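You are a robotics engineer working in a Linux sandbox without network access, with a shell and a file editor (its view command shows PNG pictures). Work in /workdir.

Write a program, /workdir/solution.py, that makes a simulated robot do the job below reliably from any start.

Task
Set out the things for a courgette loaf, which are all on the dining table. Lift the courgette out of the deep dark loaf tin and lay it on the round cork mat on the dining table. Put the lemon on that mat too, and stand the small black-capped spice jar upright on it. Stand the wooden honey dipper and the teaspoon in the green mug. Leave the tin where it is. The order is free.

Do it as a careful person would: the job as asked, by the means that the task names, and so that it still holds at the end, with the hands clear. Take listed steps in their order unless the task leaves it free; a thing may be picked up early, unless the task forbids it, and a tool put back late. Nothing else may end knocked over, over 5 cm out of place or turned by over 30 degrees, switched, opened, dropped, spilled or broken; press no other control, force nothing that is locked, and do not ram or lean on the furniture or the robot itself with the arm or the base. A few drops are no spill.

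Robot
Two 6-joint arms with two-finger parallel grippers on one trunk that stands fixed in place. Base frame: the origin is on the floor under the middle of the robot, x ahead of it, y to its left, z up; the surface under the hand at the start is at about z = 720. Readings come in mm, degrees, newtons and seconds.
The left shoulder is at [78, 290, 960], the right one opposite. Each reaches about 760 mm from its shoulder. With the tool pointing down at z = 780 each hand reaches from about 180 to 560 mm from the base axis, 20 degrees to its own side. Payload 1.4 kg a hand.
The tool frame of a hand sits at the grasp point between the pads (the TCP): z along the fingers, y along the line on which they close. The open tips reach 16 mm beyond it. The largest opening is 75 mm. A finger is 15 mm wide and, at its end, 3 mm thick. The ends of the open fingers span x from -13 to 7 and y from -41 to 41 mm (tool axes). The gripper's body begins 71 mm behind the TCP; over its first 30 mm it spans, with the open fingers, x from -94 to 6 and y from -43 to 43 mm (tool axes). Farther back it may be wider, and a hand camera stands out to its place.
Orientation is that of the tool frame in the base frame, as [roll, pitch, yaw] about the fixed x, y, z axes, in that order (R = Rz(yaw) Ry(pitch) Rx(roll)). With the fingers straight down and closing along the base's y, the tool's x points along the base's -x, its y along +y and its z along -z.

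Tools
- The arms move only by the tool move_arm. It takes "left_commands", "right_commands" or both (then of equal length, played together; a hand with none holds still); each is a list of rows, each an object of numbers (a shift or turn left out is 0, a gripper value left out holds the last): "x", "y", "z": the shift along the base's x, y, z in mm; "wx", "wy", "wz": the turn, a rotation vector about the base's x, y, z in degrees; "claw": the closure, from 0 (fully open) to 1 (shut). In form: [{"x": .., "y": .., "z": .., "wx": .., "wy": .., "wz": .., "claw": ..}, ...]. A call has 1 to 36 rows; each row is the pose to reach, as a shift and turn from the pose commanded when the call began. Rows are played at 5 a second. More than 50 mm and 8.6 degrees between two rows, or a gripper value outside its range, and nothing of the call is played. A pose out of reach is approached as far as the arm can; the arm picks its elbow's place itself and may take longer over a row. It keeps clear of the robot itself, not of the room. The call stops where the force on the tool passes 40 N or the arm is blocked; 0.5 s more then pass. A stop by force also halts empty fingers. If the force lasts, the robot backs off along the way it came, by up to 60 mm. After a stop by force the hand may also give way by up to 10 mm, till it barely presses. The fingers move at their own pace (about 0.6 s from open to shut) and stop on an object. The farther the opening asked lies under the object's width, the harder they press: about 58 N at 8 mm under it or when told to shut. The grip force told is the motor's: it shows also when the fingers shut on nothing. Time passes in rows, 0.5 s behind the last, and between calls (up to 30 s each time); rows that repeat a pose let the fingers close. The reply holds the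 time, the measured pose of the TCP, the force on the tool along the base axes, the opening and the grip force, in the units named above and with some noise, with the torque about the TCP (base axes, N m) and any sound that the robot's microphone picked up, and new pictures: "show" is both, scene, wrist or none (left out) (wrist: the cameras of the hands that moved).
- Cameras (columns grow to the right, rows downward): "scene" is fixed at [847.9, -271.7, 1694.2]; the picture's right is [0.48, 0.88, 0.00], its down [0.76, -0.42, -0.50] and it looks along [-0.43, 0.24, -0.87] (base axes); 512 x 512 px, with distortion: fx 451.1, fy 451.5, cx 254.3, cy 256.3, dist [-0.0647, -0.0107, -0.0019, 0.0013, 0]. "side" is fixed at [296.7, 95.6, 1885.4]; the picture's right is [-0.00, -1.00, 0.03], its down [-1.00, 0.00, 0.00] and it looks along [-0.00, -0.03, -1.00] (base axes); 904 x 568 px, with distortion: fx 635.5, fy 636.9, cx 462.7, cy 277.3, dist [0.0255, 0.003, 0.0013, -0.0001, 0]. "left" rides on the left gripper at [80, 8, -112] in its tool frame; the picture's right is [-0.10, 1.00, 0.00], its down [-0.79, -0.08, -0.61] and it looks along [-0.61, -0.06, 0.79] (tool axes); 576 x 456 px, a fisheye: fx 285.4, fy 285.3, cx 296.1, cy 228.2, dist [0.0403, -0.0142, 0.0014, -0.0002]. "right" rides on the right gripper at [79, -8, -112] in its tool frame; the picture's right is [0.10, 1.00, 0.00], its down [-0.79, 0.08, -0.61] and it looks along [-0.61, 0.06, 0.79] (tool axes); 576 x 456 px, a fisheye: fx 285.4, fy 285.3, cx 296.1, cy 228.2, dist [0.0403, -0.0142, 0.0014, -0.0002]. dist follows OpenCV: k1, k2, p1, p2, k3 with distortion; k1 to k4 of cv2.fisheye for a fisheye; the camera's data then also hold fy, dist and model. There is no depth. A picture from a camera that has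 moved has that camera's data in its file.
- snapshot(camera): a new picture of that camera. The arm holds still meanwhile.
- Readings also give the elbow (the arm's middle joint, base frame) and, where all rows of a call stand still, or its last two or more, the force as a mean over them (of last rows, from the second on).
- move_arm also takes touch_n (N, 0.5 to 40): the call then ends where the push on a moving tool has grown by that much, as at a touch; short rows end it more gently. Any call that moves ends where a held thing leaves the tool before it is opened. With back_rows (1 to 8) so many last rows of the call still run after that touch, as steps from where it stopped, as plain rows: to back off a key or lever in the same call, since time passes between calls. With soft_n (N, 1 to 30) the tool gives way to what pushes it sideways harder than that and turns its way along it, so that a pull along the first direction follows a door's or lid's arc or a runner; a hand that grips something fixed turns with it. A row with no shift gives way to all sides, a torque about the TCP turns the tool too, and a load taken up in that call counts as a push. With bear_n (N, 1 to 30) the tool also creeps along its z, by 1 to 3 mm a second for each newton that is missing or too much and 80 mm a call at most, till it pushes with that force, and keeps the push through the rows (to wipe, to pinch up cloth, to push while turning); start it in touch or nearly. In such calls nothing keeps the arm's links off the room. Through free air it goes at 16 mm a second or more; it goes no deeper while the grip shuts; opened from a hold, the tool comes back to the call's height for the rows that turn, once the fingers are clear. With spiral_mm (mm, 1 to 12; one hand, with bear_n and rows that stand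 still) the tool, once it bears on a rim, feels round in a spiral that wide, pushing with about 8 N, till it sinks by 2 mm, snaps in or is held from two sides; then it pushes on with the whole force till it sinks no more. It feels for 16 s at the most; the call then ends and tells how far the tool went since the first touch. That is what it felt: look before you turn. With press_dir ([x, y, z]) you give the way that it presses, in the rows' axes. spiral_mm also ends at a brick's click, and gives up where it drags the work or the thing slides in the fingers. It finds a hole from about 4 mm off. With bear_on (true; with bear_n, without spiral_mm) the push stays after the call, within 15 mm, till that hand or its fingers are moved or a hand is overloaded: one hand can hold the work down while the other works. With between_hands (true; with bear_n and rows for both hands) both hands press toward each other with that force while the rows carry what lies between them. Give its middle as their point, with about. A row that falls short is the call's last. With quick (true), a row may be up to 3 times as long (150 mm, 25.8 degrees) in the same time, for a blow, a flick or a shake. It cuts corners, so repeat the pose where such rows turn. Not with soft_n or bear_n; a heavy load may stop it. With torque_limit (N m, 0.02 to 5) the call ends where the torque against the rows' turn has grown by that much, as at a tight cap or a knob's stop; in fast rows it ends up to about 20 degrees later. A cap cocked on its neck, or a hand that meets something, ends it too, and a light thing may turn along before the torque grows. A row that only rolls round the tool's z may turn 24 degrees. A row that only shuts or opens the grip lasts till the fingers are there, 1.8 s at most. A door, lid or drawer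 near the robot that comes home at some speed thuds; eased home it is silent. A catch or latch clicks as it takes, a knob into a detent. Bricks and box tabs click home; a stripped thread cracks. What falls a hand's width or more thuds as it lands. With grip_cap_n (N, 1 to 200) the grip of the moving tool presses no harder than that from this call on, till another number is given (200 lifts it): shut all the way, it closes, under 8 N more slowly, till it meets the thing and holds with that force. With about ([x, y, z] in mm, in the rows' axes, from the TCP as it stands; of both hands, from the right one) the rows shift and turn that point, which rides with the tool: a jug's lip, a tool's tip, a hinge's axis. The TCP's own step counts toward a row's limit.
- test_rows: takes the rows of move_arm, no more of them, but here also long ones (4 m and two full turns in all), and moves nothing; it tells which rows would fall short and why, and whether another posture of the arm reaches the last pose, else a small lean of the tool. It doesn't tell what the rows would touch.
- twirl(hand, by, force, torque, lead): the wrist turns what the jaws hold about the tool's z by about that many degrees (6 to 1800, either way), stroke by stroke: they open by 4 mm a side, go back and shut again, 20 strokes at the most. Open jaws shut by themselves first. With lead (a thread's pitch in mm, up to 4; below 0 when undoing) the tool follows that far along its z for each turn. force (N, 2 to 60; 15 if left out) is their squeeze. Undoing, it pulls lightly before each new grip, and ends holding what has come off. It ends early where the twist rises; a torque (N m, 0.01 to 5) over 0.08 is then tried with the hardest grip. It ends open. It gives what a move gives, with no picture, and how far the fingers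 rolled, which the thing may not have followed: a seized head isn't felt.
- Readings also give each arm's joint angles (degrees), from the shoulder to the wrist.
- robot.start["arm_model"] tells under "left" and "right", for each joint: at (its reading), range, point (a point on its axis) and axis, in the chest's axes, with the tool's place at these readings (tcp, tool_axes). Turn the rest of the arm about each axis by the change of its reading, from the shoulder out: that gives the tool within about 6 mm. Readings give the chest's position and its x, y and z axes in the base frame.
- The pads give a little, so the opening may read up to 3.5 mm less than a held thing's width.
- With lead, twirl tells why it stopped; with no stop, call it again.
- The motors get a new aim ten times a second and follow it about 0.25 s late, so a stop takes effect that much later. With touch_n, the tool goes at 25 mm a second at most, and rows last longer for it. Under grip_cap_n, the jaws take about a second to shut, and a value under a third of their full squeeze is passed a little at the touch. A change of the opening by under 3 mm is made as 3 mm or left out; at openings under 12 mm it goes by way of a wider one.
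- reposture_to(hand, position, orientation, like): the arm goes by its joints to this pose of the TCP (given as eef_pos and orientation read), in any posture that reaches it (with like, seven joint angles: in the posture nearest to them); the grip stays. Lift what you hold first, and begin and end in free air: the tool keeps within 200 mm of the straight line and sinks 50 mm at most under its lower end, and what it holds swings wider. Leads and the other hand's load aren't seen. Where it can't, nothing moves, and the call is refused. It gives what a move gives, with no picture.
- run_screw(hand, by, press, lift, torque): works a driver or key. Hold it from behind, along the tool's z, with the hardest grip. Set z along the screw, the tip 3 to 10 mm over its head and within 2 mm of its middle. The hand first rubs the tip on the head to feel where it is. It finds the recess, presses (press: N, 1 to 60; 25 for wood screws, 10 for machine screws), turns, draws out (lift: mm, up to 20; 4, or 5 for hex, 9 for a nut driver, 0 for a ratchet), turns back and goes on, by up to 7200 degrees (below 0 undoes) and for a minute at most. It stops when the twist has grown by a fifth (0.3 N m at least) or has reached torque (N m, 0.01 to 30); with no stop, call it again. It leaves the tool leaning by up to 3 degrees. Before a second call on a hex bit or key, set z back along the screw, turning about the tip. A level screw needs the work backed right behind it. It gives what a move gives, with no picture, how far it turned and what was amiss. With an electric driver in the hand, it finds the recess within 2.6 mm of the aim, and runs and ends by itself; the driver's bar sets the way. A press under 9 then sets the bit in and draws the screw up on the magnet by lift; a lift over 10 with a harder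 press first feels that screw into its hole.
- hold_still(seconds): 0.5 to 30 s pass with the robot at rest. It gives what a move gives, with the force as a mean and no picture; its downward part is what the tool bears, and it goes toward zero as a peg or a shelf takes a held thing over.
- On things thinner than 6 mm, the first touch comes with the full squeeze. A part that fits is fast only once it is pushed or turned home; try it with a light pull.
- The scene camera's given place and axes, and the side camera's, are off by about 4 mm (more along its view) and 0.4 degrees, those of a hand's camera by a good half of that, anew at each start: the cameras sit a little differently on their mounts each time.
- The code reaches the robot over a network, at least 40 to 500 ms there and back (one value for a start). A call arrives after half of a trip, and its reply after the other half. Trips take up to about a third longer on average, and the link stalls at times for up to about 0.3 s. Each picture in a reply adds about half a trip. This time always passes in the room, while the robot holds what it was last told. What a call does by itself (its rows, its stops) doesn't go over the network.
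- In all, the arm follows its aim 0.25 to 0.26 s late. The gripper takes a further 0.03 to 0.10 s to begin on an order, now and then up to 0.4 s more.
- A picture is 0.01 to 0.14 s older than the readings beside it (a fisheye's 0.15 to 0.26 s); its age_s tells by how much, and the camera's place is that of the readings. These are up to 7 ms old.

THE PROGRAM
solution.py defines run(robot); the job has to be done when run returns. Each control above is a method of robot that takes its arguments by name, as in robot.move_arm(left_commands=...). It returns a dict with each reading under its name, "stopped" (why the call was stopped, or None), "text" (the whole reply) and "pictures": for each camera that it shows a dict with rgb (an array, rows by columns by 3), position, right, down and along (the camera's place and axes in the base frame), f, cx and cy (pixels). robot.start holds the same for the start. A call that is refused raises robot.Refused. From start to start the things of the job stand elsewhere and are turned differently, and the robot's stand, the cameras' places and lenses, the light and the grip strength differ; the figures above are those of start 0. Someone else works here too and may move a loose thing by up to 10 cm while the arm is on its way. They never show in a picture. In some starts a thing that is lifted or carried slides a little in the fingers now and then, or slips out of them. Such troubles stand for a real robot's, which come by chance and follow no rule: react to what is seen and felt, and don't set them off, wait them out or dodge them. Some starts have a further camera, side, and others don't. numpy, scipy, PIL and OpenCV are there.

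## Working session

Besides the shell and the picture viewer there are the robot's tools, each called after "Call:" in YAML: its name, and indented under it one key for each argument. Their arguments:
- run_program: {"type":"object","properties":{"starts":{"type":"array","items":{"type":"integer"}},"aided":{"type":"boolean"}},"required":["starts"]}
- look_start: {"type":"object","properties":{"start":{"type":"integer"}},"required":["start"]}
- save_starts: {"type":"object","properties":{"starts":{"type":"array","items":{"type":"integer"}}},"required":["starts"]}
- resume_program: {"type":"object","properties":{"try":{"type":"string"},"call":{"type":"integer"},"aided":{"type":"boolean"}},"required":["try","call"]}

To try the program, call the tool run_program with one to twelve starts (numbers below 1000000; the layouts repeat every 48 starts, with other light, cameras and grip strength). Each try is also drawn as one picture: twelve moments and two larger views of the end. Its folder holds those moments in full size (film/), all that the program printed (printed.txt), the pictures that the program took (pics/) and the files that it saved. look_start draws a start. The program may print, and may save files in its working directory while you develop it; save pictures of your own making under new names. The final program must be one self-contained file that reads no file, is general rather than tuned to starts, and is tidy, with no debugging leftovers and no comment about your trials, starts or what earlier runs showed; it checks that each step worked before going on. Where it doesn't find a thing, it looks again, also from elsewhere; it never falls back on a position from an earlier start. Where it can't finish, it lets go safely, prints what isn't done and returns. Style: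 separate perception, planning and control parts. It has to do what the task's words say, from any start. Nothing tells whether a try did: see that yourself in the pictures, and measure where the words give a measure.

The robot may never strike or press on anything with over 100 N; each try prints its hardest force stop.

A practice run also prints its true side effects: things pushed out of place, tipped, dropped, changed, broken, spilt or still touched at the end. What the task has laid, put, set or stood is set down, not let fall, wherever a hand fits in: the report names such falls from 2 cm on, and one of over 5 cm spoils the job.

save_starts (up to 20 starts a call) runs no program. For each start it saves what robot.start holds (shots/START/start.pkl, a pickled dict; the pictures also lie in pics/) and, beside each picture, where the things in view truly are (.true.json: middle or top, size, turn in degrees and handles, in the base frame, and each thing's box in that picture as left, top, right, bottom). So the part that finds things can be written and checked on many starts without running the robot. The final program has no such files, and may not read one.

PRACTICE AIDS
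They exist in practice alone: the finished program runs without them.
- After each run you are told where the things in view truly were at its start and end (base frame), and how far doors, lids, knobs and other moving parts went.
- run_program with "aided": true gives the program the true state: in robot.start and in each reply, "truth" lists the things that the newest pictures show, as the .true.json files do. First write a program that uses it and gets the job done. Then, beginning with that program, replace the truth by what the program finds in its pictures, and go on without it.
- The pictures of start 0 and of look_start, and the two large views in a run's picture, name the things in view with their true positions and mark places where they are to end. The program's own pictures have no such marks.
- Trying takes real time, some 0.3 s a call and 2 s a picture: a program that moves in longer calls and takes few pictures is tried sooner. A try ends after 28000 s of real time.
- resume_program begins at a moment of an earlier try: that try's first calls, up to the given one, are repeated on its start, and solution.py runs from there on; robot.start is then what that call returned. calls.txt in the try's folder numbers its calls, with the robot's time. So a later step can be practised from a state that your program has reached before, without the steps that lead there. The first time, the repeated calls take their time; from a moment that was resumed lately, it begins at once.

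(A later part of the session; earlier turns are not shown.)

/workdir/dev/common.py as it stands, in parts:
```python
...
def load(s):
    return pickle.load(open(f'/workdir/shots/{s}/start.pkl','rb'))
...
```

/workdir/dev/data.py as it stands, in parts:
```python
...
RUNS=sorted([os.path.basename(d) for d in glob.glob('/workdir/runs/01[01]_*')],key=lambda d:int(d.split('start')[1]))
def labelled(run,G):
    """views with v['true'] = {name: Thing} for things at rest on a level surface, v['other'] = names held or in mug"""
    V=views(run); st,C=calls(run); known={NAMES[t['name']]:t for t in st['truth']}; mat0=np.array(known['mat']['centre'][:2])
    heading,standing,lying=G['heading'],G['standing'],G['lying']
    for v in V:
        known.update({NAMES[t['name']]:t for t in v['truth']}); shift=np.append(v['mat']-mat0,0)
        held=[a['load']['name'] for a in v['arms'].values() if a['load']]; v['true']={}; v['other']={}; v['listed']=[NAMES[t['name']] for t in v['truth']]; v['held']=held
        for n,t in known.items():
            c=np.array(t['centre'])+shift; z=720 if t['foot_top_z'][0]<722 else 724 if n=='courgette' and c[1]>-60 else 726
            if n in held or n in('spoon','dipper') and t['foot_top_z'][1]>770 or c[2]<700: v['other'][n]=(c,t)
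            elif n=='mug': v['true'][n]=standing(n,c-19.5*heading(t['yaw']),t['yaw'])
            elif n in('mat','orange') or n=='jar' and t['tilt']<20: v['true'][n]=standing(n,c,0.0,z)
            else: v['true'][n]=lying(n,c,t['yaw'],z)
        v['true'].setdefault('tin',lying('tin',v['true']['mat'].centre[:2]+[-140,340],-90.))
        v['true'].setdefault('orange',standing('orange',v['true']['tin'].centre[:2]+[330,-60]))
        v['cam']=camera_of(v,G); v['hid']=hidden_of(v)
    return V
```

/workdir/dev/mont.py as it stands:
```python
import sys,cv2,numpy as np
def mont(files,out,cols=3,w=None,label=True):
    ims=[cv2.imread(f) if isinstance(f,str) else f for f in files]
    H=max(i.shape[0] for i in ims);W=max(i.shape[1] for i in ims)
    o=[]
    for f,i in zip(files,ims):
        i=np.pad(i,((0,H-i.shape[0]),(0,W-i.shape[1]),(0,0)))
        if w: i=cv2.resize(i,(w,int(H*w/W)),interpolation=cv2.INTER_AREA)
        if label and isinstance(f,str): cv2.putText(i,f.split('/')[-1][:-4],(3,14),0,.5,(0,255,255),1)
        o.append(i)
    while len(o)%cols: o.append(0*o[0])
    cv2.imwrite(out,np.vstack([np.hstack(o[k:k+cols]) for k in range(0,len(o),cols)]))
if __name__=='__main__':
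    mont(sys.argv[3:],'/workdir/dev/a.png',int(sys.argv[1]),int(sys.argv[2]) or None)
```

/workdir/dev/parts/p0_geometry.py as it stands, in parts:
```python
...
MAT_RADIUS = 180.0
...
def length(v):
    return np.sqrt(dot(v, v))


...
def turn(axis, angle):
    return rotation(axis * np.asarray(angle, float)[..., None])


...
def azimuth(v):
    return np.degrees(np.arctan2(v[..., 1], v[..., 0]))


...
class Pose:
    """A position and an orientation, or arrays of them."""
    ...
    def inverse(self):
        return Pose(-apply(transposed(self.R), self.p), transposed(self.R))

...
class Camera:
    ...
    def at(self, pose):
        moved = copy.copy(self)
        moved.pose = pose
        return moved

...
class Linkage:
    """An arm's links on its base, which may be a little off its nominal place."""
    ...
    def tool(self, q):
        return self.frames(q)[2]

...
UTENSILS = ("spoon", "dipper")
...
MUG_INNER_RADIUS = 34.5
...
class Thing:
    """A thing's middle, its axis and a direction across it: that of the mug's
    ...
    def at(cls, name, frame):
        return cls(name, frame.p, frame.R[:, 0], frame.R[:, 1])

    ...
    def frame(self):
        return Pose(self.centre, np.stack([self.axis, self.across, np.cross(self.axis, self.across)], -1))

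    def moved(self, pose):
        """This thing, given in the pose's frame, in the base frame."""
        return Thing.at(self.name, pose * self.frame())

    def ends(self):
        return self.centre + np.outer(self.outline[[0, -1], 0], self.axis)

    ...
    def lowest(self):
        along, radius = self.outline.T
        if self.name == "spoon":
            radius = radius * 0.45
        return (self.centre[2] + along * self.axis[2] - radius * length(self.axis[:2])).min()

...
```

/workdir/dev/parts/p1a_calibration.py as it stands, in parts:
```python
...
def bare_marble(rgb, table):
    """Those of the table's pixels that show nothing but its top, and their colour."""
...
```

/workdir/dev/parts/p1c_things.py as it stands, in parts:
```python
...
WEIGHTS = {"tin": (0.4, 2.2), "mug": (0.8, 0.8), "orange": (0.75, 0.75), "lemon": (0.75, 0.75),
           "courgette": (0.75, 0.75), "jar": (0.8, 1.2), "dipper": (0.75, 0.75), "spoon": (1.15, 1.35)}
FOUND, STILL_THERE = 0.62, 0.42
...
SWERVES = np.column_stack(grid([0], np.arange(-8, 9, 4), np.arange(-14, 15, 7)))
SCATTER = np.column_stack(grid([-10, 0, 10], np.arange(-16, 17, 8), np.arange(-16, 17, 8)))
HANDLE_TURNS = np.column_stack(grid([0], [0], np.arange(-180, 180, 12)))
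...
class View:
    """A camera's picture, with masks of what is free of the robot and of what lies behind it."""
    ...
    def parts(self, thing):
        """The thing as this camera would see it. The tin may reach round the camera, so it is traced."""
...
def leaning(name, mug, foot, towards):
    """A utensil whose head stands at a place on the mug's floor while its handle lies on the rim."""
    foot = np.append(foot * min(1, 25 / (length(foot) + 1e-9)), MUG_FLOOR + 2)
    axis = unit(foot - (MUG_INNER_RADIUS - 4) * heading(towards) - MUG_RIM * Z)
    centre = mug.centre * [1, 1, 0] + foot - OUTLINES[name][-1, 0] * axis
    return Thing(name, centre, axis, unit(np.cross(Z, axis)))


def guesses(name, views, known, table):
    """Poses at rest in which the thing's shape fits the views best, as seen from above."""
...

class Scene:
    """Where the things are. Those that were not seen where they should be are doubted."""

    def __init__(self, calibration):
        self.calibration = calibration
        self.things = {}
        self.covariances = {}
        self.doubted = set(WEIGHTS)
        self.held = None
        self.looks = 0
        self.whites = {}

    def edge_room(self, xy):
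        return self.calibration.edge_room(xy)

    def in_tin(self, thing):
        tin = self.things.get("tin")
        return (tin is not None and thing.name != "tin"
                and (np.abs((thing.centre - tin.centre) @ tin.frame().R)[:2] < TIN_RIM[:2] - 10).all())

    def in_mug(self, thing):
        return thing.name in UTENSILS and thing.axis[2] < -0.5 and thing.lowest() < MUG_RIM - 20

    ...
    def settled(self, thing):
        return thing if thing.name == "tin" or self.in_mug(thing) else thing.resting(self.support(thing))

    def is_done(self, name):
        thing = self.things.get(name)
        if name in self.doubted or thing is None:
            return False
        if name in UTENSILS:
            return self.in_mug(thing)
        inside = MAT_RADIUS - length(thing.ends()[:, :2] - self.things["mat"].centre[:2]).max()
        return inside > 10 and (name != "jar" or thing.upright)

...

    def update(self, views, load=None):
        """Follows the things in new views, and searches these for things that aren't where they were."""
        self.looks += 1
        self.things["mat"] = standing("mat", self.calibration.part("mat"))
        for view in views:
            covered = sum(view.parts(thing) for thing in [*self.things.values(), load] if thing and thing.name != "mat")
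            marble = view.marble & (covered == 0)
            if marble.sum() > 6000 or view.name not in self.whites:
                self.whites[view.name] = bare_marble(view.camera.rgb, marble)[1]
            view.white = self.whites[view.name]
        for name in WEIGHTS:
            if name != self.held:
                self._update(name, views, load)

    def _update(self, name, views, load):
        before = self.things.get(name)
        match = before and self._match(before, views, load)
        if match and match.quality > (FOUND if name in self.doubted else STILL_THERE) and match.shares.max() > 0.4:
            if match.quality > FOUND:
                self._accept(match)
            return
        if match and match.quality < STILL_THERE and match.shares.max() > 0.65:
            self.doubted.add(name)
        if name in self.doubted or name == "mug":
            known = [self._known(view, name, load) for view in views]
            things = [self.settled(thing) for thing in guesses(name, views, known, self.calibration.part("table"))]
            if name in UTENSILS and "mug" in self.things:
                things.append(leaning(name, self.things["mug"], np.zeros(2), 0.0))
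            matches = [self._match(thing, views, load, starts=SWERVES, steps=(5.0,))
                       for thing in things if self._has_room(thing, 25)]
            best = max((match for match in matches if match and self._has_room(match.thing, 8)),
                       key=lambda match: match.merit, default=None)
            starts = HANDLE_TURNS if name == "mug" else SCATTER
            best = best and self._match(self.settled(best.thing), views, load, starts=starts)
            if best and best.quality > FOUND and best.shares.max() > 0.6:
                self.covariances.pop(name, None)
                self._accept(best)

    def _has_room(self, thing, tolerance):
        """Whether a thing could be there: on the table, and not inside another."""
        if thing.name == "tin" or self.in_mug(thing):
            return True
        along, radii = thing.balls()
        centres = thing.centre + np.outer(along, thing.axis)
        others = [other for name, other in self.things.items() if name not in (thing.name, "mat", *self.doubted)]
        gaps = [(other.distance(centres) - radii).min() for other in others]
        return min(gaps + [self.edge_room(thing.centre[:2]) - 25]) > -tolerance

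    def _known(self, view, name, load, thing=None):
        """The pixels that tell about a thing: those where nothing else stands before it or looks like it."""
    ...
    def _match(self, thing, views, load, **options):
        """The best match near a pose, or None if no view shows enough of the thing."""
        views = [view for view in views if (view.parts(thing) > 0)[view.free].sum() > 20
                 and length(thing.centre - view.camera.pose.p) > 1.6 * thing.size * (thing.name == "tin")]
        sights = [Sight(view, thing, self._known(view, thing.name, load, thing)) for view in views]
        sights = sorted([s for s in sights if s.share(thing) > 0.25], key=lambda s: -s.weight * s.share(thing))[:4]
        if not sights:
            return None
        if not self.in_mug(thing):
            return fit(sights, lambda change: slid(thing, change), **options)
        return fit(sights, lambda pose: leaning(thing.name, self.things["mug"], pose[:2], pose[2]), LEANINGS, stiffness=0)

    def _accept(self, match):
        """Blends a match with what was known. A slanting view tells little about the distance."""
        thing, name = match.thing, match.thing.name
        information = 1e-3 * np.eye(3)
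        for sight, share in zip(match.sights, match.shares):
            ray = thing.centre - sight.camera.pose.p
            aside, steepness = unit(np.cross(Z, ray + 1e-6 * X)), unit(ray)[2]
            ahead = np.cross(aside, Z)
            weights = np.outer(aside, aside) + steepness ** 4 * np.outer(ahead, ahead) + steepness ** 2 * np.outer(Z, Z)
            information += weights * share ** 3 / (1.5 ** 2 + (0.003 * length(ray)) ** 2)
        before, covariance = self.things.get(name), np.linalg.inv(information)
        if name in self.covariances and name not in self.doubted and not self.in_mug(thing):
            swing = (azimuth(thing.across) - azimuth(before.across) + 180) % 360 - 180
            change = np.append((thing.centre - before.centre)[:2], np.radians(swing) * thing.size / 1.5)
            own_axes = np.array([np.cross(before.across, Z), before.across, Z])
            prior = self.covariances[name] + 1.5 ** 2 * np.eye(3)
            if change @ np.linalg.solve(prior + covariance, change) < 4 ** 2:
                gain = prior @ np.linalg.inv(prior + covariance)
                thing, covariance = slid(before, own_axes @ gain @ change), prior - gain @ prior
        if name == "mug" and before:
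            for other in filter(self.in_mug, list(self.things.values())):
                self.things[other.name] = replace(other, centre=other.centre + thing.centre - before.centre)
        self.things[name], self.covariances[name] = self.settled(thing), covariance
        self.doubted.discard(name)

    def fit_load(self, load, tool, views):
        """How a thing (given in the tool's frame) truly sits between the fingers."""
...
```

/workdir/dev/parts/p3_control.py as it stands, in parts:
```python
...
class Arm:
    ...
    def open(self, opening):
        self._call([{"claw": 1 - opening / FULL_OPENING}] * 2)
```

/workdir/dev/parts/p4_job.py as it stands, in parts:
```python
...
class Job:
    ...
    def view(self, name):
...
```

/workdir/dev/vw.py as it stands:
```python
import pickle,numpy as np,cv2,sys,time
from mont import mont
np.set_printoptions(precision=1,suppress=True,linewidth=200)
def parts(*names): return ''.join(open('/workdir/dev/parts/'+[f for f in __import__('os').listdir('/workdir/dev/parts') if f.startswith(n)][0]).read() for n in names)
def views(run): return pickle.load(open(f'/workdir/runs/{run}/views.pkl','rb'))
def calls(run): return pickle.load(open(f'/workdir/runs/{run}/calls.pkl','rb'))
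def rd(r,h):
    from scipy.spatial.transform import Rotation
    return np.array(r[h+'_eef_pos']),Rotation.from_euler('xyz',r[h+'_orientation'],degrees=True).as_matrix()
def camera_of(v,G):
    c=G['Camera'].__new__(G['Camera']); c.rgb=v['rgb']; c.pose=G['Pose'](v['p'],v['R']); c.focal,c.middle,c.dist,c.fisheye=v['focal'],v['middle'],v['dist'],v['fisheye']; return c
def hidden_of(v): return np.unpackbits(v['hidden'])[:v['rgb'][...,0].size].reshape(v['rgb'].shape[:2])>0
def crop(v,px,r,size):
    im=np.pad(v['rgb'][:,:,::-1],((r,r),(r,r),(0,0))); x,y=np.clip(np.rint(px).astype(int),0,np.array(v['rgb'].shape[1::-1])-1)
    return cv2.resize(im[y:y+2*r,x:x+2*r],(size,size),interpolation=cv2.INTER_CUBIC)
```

```bash
cd /workdir/dev; cp -r parts parts_v1; python3 - <<'E'
import re
p='parts/p1c_things.py'; s=open(p).read()
old=s[s.index('class Scene:'):s.index('    def edge_room(self, xy):\n        return self.calibration')]
new='''class Scene:
    """Where the things are. Those that weren't found where they should be are
    doubted; those that haven't been seen since they were let go are unseen."""

    def __init__(self, calibration):
        self.calibration = calibration
        self.things = {}
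        self.covariances = {}
        self.doubted = set(WEIGHTS)
        self.unseen = set()
        self.held = None
        self.looks = 0
        self.whites = {}

'''
s=s.replace(old,new)
old=s[s.index('    def is_done(self, name):'):s.index('    def update(self, views, load=None):')]
new='''    def is_sure(self, name):
        return name not in self.doubted | self.unseen | {self.held}

    def is_done(self, name):
        if not self.is_sure(name):
            return False
        thing = self.things[name]
        if name in UTENSILS:
            return self.in_mug(thing)
        inside = MAT_RADIUS - length(thing.ends()[:, :2] - self.things["mat"].centre[:2]).max()
        return inside > 10 and (name != "jar" or thing.upright)

    def take(self, name):
        self.held = name
        del self.things[name]

    def release(self, thing):
        """Notes where a thing that has left the hand should come to rest."""
        mug, head = self.things.get("mug"), thing.ends()[1]
        if mug and self.in_mug(thing) and length((head - mug.centre)[:2]) < MUG_INNER_RADIUS + 4:
            thing = leaning(thing.name, mug, (head - mug.centre)[:2], azimuth(-thing.axis))
        else:
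            rest = standing if thing.axis[2] > 0.85 and thing.name == "jar" else lying
            thing = self.settled(rest(thing.name, thing.centre, azimuth(thing.axis)))
        self.things[thing.name], self.covariances[thing.name] = thing, 12.0 ** 2 * np.eye(3)
        self.unseen.add(thing.name)
        self.held = None

'''
s=s.replace(old,new)
old=s[s.index('    def _update(self, name, views, load):'):s.index('    def _has_room(self')]
new='''    def _update(self, name, views, load):
        match = None if name in self.doubted else self._match(self.things[name], views, load)
        if match and match.quality > STILL_THERE and match.shares.max() > 0.4:
            if match.quality > FOUND:
                self._accept(match)
            return
        if match and match.shares.max() > 0.65:
            self.doubted.add(name)
        if name in self.doubted or name == "mug":
            self._search(name, views, load)

    def _search(self, name, views, load):
        known = [self._known(view, name, load) for view in views]
        things = [self.settled(thing) for thing in guesses(name, views, known, self.calibration.part("table"))]
        if name in self.things:
            things.append(self.things[name])
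        if name in UTENSILS and "mug" in self.things:
            things += [leaning(name, self.things["mug"], np.zeros(2), towards) for towards in (-135, -45, 45, 135)]
        matches = [self._match(thing, views, load, starts=SWERVES, steps=(5.0,))
                   for thing in things if self._has_room(thing, 25)]
        best = max((match for match in matches if match and self._has_room(match.thing, 8)),
                   key=lambda match: match.merit, default=None)
        starts = HANDLE_TURNS if name == "mug" else SCATTER
        best = best and self._match(self.settled(best.thing), views, load, starts=starts)
        if best and best.quality > FOUND and best.shares.max() > 0.6:
            self.covariances.pop(name, None)
            self._accept(best)

'''
s=s.replace(old,new)
old='''        views = [view for view in views if (view.parts(thing) > 0)[view.free].sum() > 20
                 and length(thing.centre - view.camera.pose.p) > 1.6 * thing.size * (thing.name == "tin")]
'''
new='''        near = 1.6 * thing.size if thing.name == "tin" else 0
        far = 420 if self.in_mug(thing) else np.inf
        views = [view for view in views if near < length(thing.centre - view.camera.pose.p) < far
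                 and (view.parts(thing) > 0)[view.free].sum() > 20]
'''
assert old in s; s=s.replace(old,new)
s=s.replace('''        self.doubted.discard(name)
''','''        self.doubted.discard(name)
        self.unseen.discard(name)
''')
s=s.replace("if name in self.covariances and name not in self.doubted and not self.in_mug(thing):","if name in self.covariances and not self.in_mug(thing):")
open(p,'w').write(s)
E
cat > t46.py <<'E'
# fit_load offline
from data import *
exec(parts('p0','p1a','p1b','p1c_th'))
cv2.setNumThreads(1)
class Cal:
    v=None
    def part(s,k): return s.v[k]
    def edge_room(s,xy): return s.v['table'][2]-length(xy-s.v['table'][:2])
import collections
out=[]
rng=np.random.default_rng(0)
for run in RUNS[int(sys.argv[1])::2]:
    V=labelled(run,globals()); cal=Cal(); whites={}
    for i,v in enumerate(V):
        cal.v=v
        if i<7:
            w=View(v['name'],v['cam'],v['hid'],cal); whites[v['name']]=bare_marble(w.camera.rgb,w.marble)[1]
        if v['name']=='scene' or not v['arms'][v['name']]['load'] or i+1>=len(V): continue
        a=v['arms'][v['name']]; load=Thing(**a['load']); tool=Linkage(v['name'],a['base']).tool(a['q'])
        views=[]
        for u in (v,V[i+1]):
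            cal.v=u; w=View(u['name'],u['cam'],u['hid'],cal); w.white=whites[u['name']]; views.append(w)
        if load.name not in v['listed']+V[i+1]['listed']: continue
        c,t=V[i+1]['other'][load.name]
        sc=Scene(cal); got=[]
        plain=fit
        def fit(*a,**k):
            m=plain(*a,**k); got.append(m); return m
        new=sc.fit_load(load,tool,views)
        ch=np.array([rng.choice([-8,8]),0,rng.uniform(-4,4)]); off=Thing.at(load.name,Pose(ch,turn(Y,rng.choice([-10,10])))*load.frame())
        new2=sc.fit_load(off,tool,views); fit=plain
        def e(l):
            th=l.moved(tool); o=(c-th.centre)@tool.R
            return np.array([o[0],o[2],np.degrees(np.arcsin(np.cross(l.axis,load.axis)[1])),t['foot_top_z'][0]-th.lowest()])
        out.append((run,i,load.name,got[0].quality,got[0].shares,e(load),e(got[0].thing.moved(tool.inverse())),e(got[1].thing.moved(tool.inverse())),got[1].quality))
pickle.dump(out,open(f'load{sys.argv[1]}.pkl','wb'))
E
time (python3 t46.py 0 & python3 t46.py 1; wait)
cat > t47.py <<'E'
from vw import *
out=pickle.load(open('load0.pkl','rb'))+pickle.load(open('load1.pkl','rb'))
for n in ('courgette','lemon','jar','dipper','spoon'):
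    o=[x for x in out if x[2]==n]
    print(n,len(o),'quality',np.percentile([100*x[3] for x in o],[0,10,50,90]),'share',np.median([100*x[4] for x in o],0))
    for k,lab in ((5,'before'),(6,'fit'),(7,'refit')):
        E=np.array([x[k] for x in o]); print('   ',lab,'mean',E.mean(0),'p50',np.median(abs(E),0),'p90',np.percentile(abs(E),90,0),'max',abs(E).max(0))
E
python3 t47.py
```

```text
Traceback (most recent call last):
  File "/workdir/dev/t46.py", line 24, in <module>
    c,t=V[i+1]['other'][load.name]
        ~~~~~~~~~~~~~~~^^^^^^^^^^^
KeyError: 'courgette'
Traceback (most recent call last):
  File "/workdir/dev/t46.py", line 24, in <module>
    c,t=V[i+1]['other'][load.name]
        ~~~~~~~~~~~~~~~^^^^^^^^^^^
KeyError: 'courgette'

real	0m5.578s
user	0m9.673s
sys	0m0.698s
Traceback (most recent call last):
  File "/workdir/dev/t47.py", line 2, in <module>
    out=pickle.load(open('load0.pkl','rb'))+pickle.load(open('load1.pkl','rb'))
                    ~~~~^^^^^^^^^^^^^^^^^^
FileNotFoundError: [Errno 2] No such file or directory: 'load0.pkl'
```

```bash
cd /workdir/dev; python3 - <<'E'
from data import *
V=views(RUNS[0]); print([(v['name'][0],v['look'],[a['load']['name'][:3] for a in v['arms'].values() if a['load']]) for v in V][:24])
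V=views(RUNS[-1]); print([(v['name'][0],v['look'],[a['load']['name'][:3] for a in v['arms'].values() if a['load']]) for v in V][:24])
E
```

```text
[('s', 0, []), ('l', 1, []), ('l', 2, []), ('r', 3, []), ('r', 4, []), ('r', 5, []), ('r', 6, []), ('r', 7, ['cou']), ('r', 8, ['cou']), ('s', 8, ['cou']), ('r', 9, ['cou']), ('s', 9, ['cou']), ('r', 10, ['cou']), ('r', 11, []), ('s', 11, []), ('r', 12, []), ('r', 13, []), ('r', 14, ['lem']), ('r', 15, ['lem']), ('s', 15, ['lem']), ('r', 16, ['lem']), ('s', 16, ['lem']), ('r', 17, ['lem']), ('r', 18, [])]
[('s', 0, []), ('l', 1, []), ('l', 2, []), ('l', 3, []), ('r', 4, []), ('r', 5, []), ('r', 6, []), ('r', 7, []), ('r', 8, []), ('r', 9, []), ('r', 10, ['cou']), ('s', 10, ['cou']), ('r', 11, ['cou']), ('s', 11, ['cou']), ('r', 12, []), ('s', 12, []), ('r', 13, []), ('r', 14, []), ('r', 15, []), ('r', 16, ['lem']), ('s', 16, ['lem']), ('r', 17, ['lem']), ('s', 17, ['lem']), ('r', 18, [])]
```

```bash
cd /workdir/dev; sed -i "s/or i+1>=len(V): continue/or i+1>=len(V) or V[i+1]['name']!='scene' or not V[i+1]['held']: continue/" t46.py; time (python3 t46.py 0 & python3 t46.py 1; wait); python3 t47.py
```

```text
courgette 40 quality [50.4 65.2 74.2 78.9] share [85.1 49.6]
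    before mean [-0.4 -1.1  0.   0.8] p50 [1.1 1.6 0.  1.6] p90 [2.4 4.3 0.  4.9] max [5.9 7.9 0.  8.4]
    fit mean [-1.5 -4.9 -0.4  5.4] p50 [2.  5.  0.9 4.8] p90 [4.  7.7 2.  9.6] max [ 8.3 12.8 15.  35.8]
    refit mean [-1.4 -6.1 -0.9  9.4] p50 [3.5 7.1 4.9 6.9] p90 [ 6.3 13.2  9.5 22.6] max [ 8.1 15.7 10.9 29.8]
lemon 40 quality [62.4 67.5 74.1 80.6] share [89.6  8.5]
    before mean [-0.3  0.5  0.  -2.3] p50 [0.9 0.8 0.  1.6] p90 [2.7 1.8 0.  6. ] max [ 5.6  5.   0.  10.5]
    fit mean [ 1.1 -4.  -3.3  2.3] p50 [2.4 4.9 3.6 4.1] p90 [5.5 7.3 8.  6.6] max [ 7.1  8.7 12.3 11.2]
    refit mean [ 1.1 -4.2 -6.   2.9] p50 [ 2.7  4.4 11.1  4.1] p90 [ 5.4  9.1 17.1  9.7] max [ 8.1 15.1 23.9 15.1]
jar 40 quality [ 66.4  72.9 102.2 170.4] share [38.9  0. ]
    before mean [ 0.7  1.4  0.  -1.6] p50 [1.1 0.6 0.  1.2] p90 [3.3 2.7 0.  2.8] max [13.8 21.4  0.  24.3]
    fit mean [ 3.3 -0.5 -2.7 -0.6] p50 [1.8 1.4 1.2 0.9] p90 [6.  4.6 8.6 3.9] max [20.1 25.7 12.  28.3]
    refit mean [ 2.2 -1.7 -4.   1.9] p50 [3.5 2.8 7.  2.7] p90 [ 9.1  8.8 13.6 11.5] max [20.3 24.8 20.1 27.3]
dipper 50 quality [34.7 53.3 79.2 90.4] share [66.5 72.1]
    before mean [ 0.1 -0.7  0.  -3.6] p50 [0.8 1.4 0.  3.3] p90 [2.7 3.2 0.  6.4] max [4.6 4.1 0.  8.1]
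    fit mean [-0.5 -4.   0.5 -1.4] p50 [1.2 3.9 0.7 1.8] p90 [2.5 6.3 1.7 5.1] max [5.  9.6 6.1 7. ]
    refit mean [-3.2 -4.7 -1.8  0.8] p50 [2.6 4.9 3.7 4.1] p90 [ 9.1  9.5  9.8 13. ] max [33.5 16.9 33.8 29.7]
spoon 45 quality [ 8.  23.9 63.2 99.7] share [68.7 60.5]
    before mean [ 0.1 -0.7  0.  -3.7] p50 [0.9 1.4 0.  2.7] p90 [3.1 3.8 0.  9.6] max [10.5 11.2  0.  16.5]
    fit mean [ 2.5 -0.1 -1.9 -6.2] p50 [2.3 2.1 1.5 5.8] p90 [ 5.9  5.3  5.4 11.7] max [10.3 16.7 11.2 15.5]
    refit mean [ 2.1 -0.9 -1.3 -4.9] p50 [3.9 4.1 6.2 4.1] p90 [ 9.3 12.3 11.4 12.6] max [37.1 19.3 16.4 35.8]
real	1m7.198s
user	2m7.415s
sys	0m2.232s
```

```bash
cd /workdir/dev; python3 - <<'E'
from vw import *
out=pickle.load(open('load0.pkl','rb'))+pickle.load(open('load1.pkl','rb'))
for x in out:
    if np.abs(x[5][:2]).max()>5 or abs(x[5][3])>9: print(x[0],x[1],x[2],round(x[3],2),'before',x[5],'fit',x[6])
E
grep -h "load jar" /workdir/runs/01[01]_*/log.txt | cut -c1-200 | awk '{print}' | grep -v "tilt [0-3] " | head
```

```text
011_start3 37 spoon 0.38 before [  0.5   0.7   0.  -16.5] fit [  3.3   0.4   1.2 -15.2]
010_start5 40 spoon 0.75 before [ 10.5   0.6   0.  -11.9] fit [ 7.5  0.   0.4 -8.7]
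010_start11 8 courgette 0.78 before [-5.9 -4.4  0.   7. ] fit [-6.5 -5.4 -1.9 10.4]
010_start11 10 courgette 0.7 before [-0.9 -7.9  0.   8.4] fit [ 0.2 -7.6 -1.4  9.5]
010_start11 38 spoon 0.58 before [ -1.9 -10.5   0.   -8.8] fit [ -3.1  -2.7  -5.2 -15.5]
010_start11 40 spoon 0.29 before [ -0.4 -11.2   0.    3. ] fit [ 3.3 -5.4 -4.1 -4. ]
011_start13 12 courgette 0.67 before [-2.9  5.4  0.  -6.7] fit [-4.7 -4.3 -1.3  4.7]
011_start15 37 spoon 0.23 before [ 2.5 -4.   0.  -9.4] fit [ 6.  -3.9  0.2 -8.6]
011_start19 30 jar 0.82 before [ 5.3  3.3  0.  -6.2] fit [ 3.1 -4.1 -4.5  2.3]
011_start19 42 spoon 0.28 before [ 0.9 -6.1  0.  -6.6] fit [ 0.8 -5.  -0.6 -8.2]
011_start21 19 lemon 0.73 before [  1.    3.8   0.  -10.5] fit [ -6.6   2.5  -5.5 -10.3]
011_start21 21 lemon 0.62 before [ 1.3 -0.1  0.  -9.6] fit [ -2.9   1.2  -1.2 -11.2]
011_start21 37 spoon 0.26 before [  2.   -3.4   0.  -10.5] fit [  2.5   0.4  -2.  -15.1]
010_start2 18 lemon 0.79 before [ 2.5  5.   0.  -7.5] fit [ 0.3  0.2  2.2 -2.5]
010_start4 18 lemon 0.72 before [-5.2  1.1  0.  -1. ] fit [  1.6  -4.8 -12.3   5. ]
010_start4 20 lemon 0.74 before [-5.6  0.9  0.  -1.7] fit [ 3.2 -8.   3.3  6.6]
011_start6 37 spoon 0.19 before [ -2.3  -3.5   0.  -12.3] fit [ 4.8 -9.5 -2.1 -9.1]
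011_start14 28 jar 3.13 before [ 13.8  19.3   0.  -24. ] fit [ 18.   22.   -7.9 -26.1]
011_start18 28 jar 8.5 before [ 11.5  21.4   0.  -24.3] fit [ 20.1  25.7 -11.3 -28.3]
011_start18 37 spoon 0.25 before [-0.7 -3.7  0.  -9.8] fit [ 5.4 -5.3  1.1 -8.5]
```

```bash
cd /workdir/dev; grep -n "jar" /workdir/runs/011_start14/log.txt | cut -c1-220; grep -n "jar" /workdir/runs/011_start18/log.txt | cut -c1-220; cat t36.py; python3 t36.py 011_start14 "range(25,33)" 4 400
```

```text
41:c66 v24 jar right grasps 343 spots 840 cost 0.4 hold [-8.1 -3.1 -3.4] axis [-53.8  -0.  -84.3] open 73.7
50:c79 v29   load jar [ 7.8  0.  14.6] [-53.8  -0.  -84.3] width 42.8 z 724.3 809.7 | off [-0.   0.8  0. ] yaw -108.0 38.0 tilt 1 89.5 [724.0, 810.0]
53:c82 v31   load jar [ 8.7  0.  15.1] [-53.8  -0.  -84.3] width 42.6 z 755.3 840.7 | off [-0.   0.8 -0. ] yaw -123.0 -9.5 tilt 1 89.4 [755.0, 841.0]
41:c70 v24 jar right grasps 500 spots 792 cost 0.3 hold [-7.6 -5.4 -2.5] axis [-37.1  -0.  -92.9] open 74.1
50:c86 v29   load jar [ 1.8  0.  19.1] [-37.1  -0.  -92.9] width 42.8 z 721.2 806.7 | off [-0.   1.4 -0. ] yaw 117.0 34.0 tilt 0 89.2 [721.0, 806.0]
53:c89 v31   load jar [ 2.8  0.  19.3] [-37.1  -0.  -92.9] width 42.8 z 749.3 834.7 | off [ 0.   0.7 -0. ] yaw 87.0 -0.1 tilt 1 89.5 [749.0, 834.0]
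from data import *
run=sys.argv[1]; V=views(run); idx=eval(sys.argv[2])
ims=[]
for i in idx:
    im=V[i]['rgb'][:,:,::-1].copy(); cv2.putText(im,f"{i} {V[i]['name']}",(3,18),0,.6,(0,255,255),2); ims.append(im)
mont(ims,'a.png',int(sys.argv[3]) if len(sys.argv)>3 else 4,int(sys.argv[4]) if len(sys.argv)>4 else 500)
```

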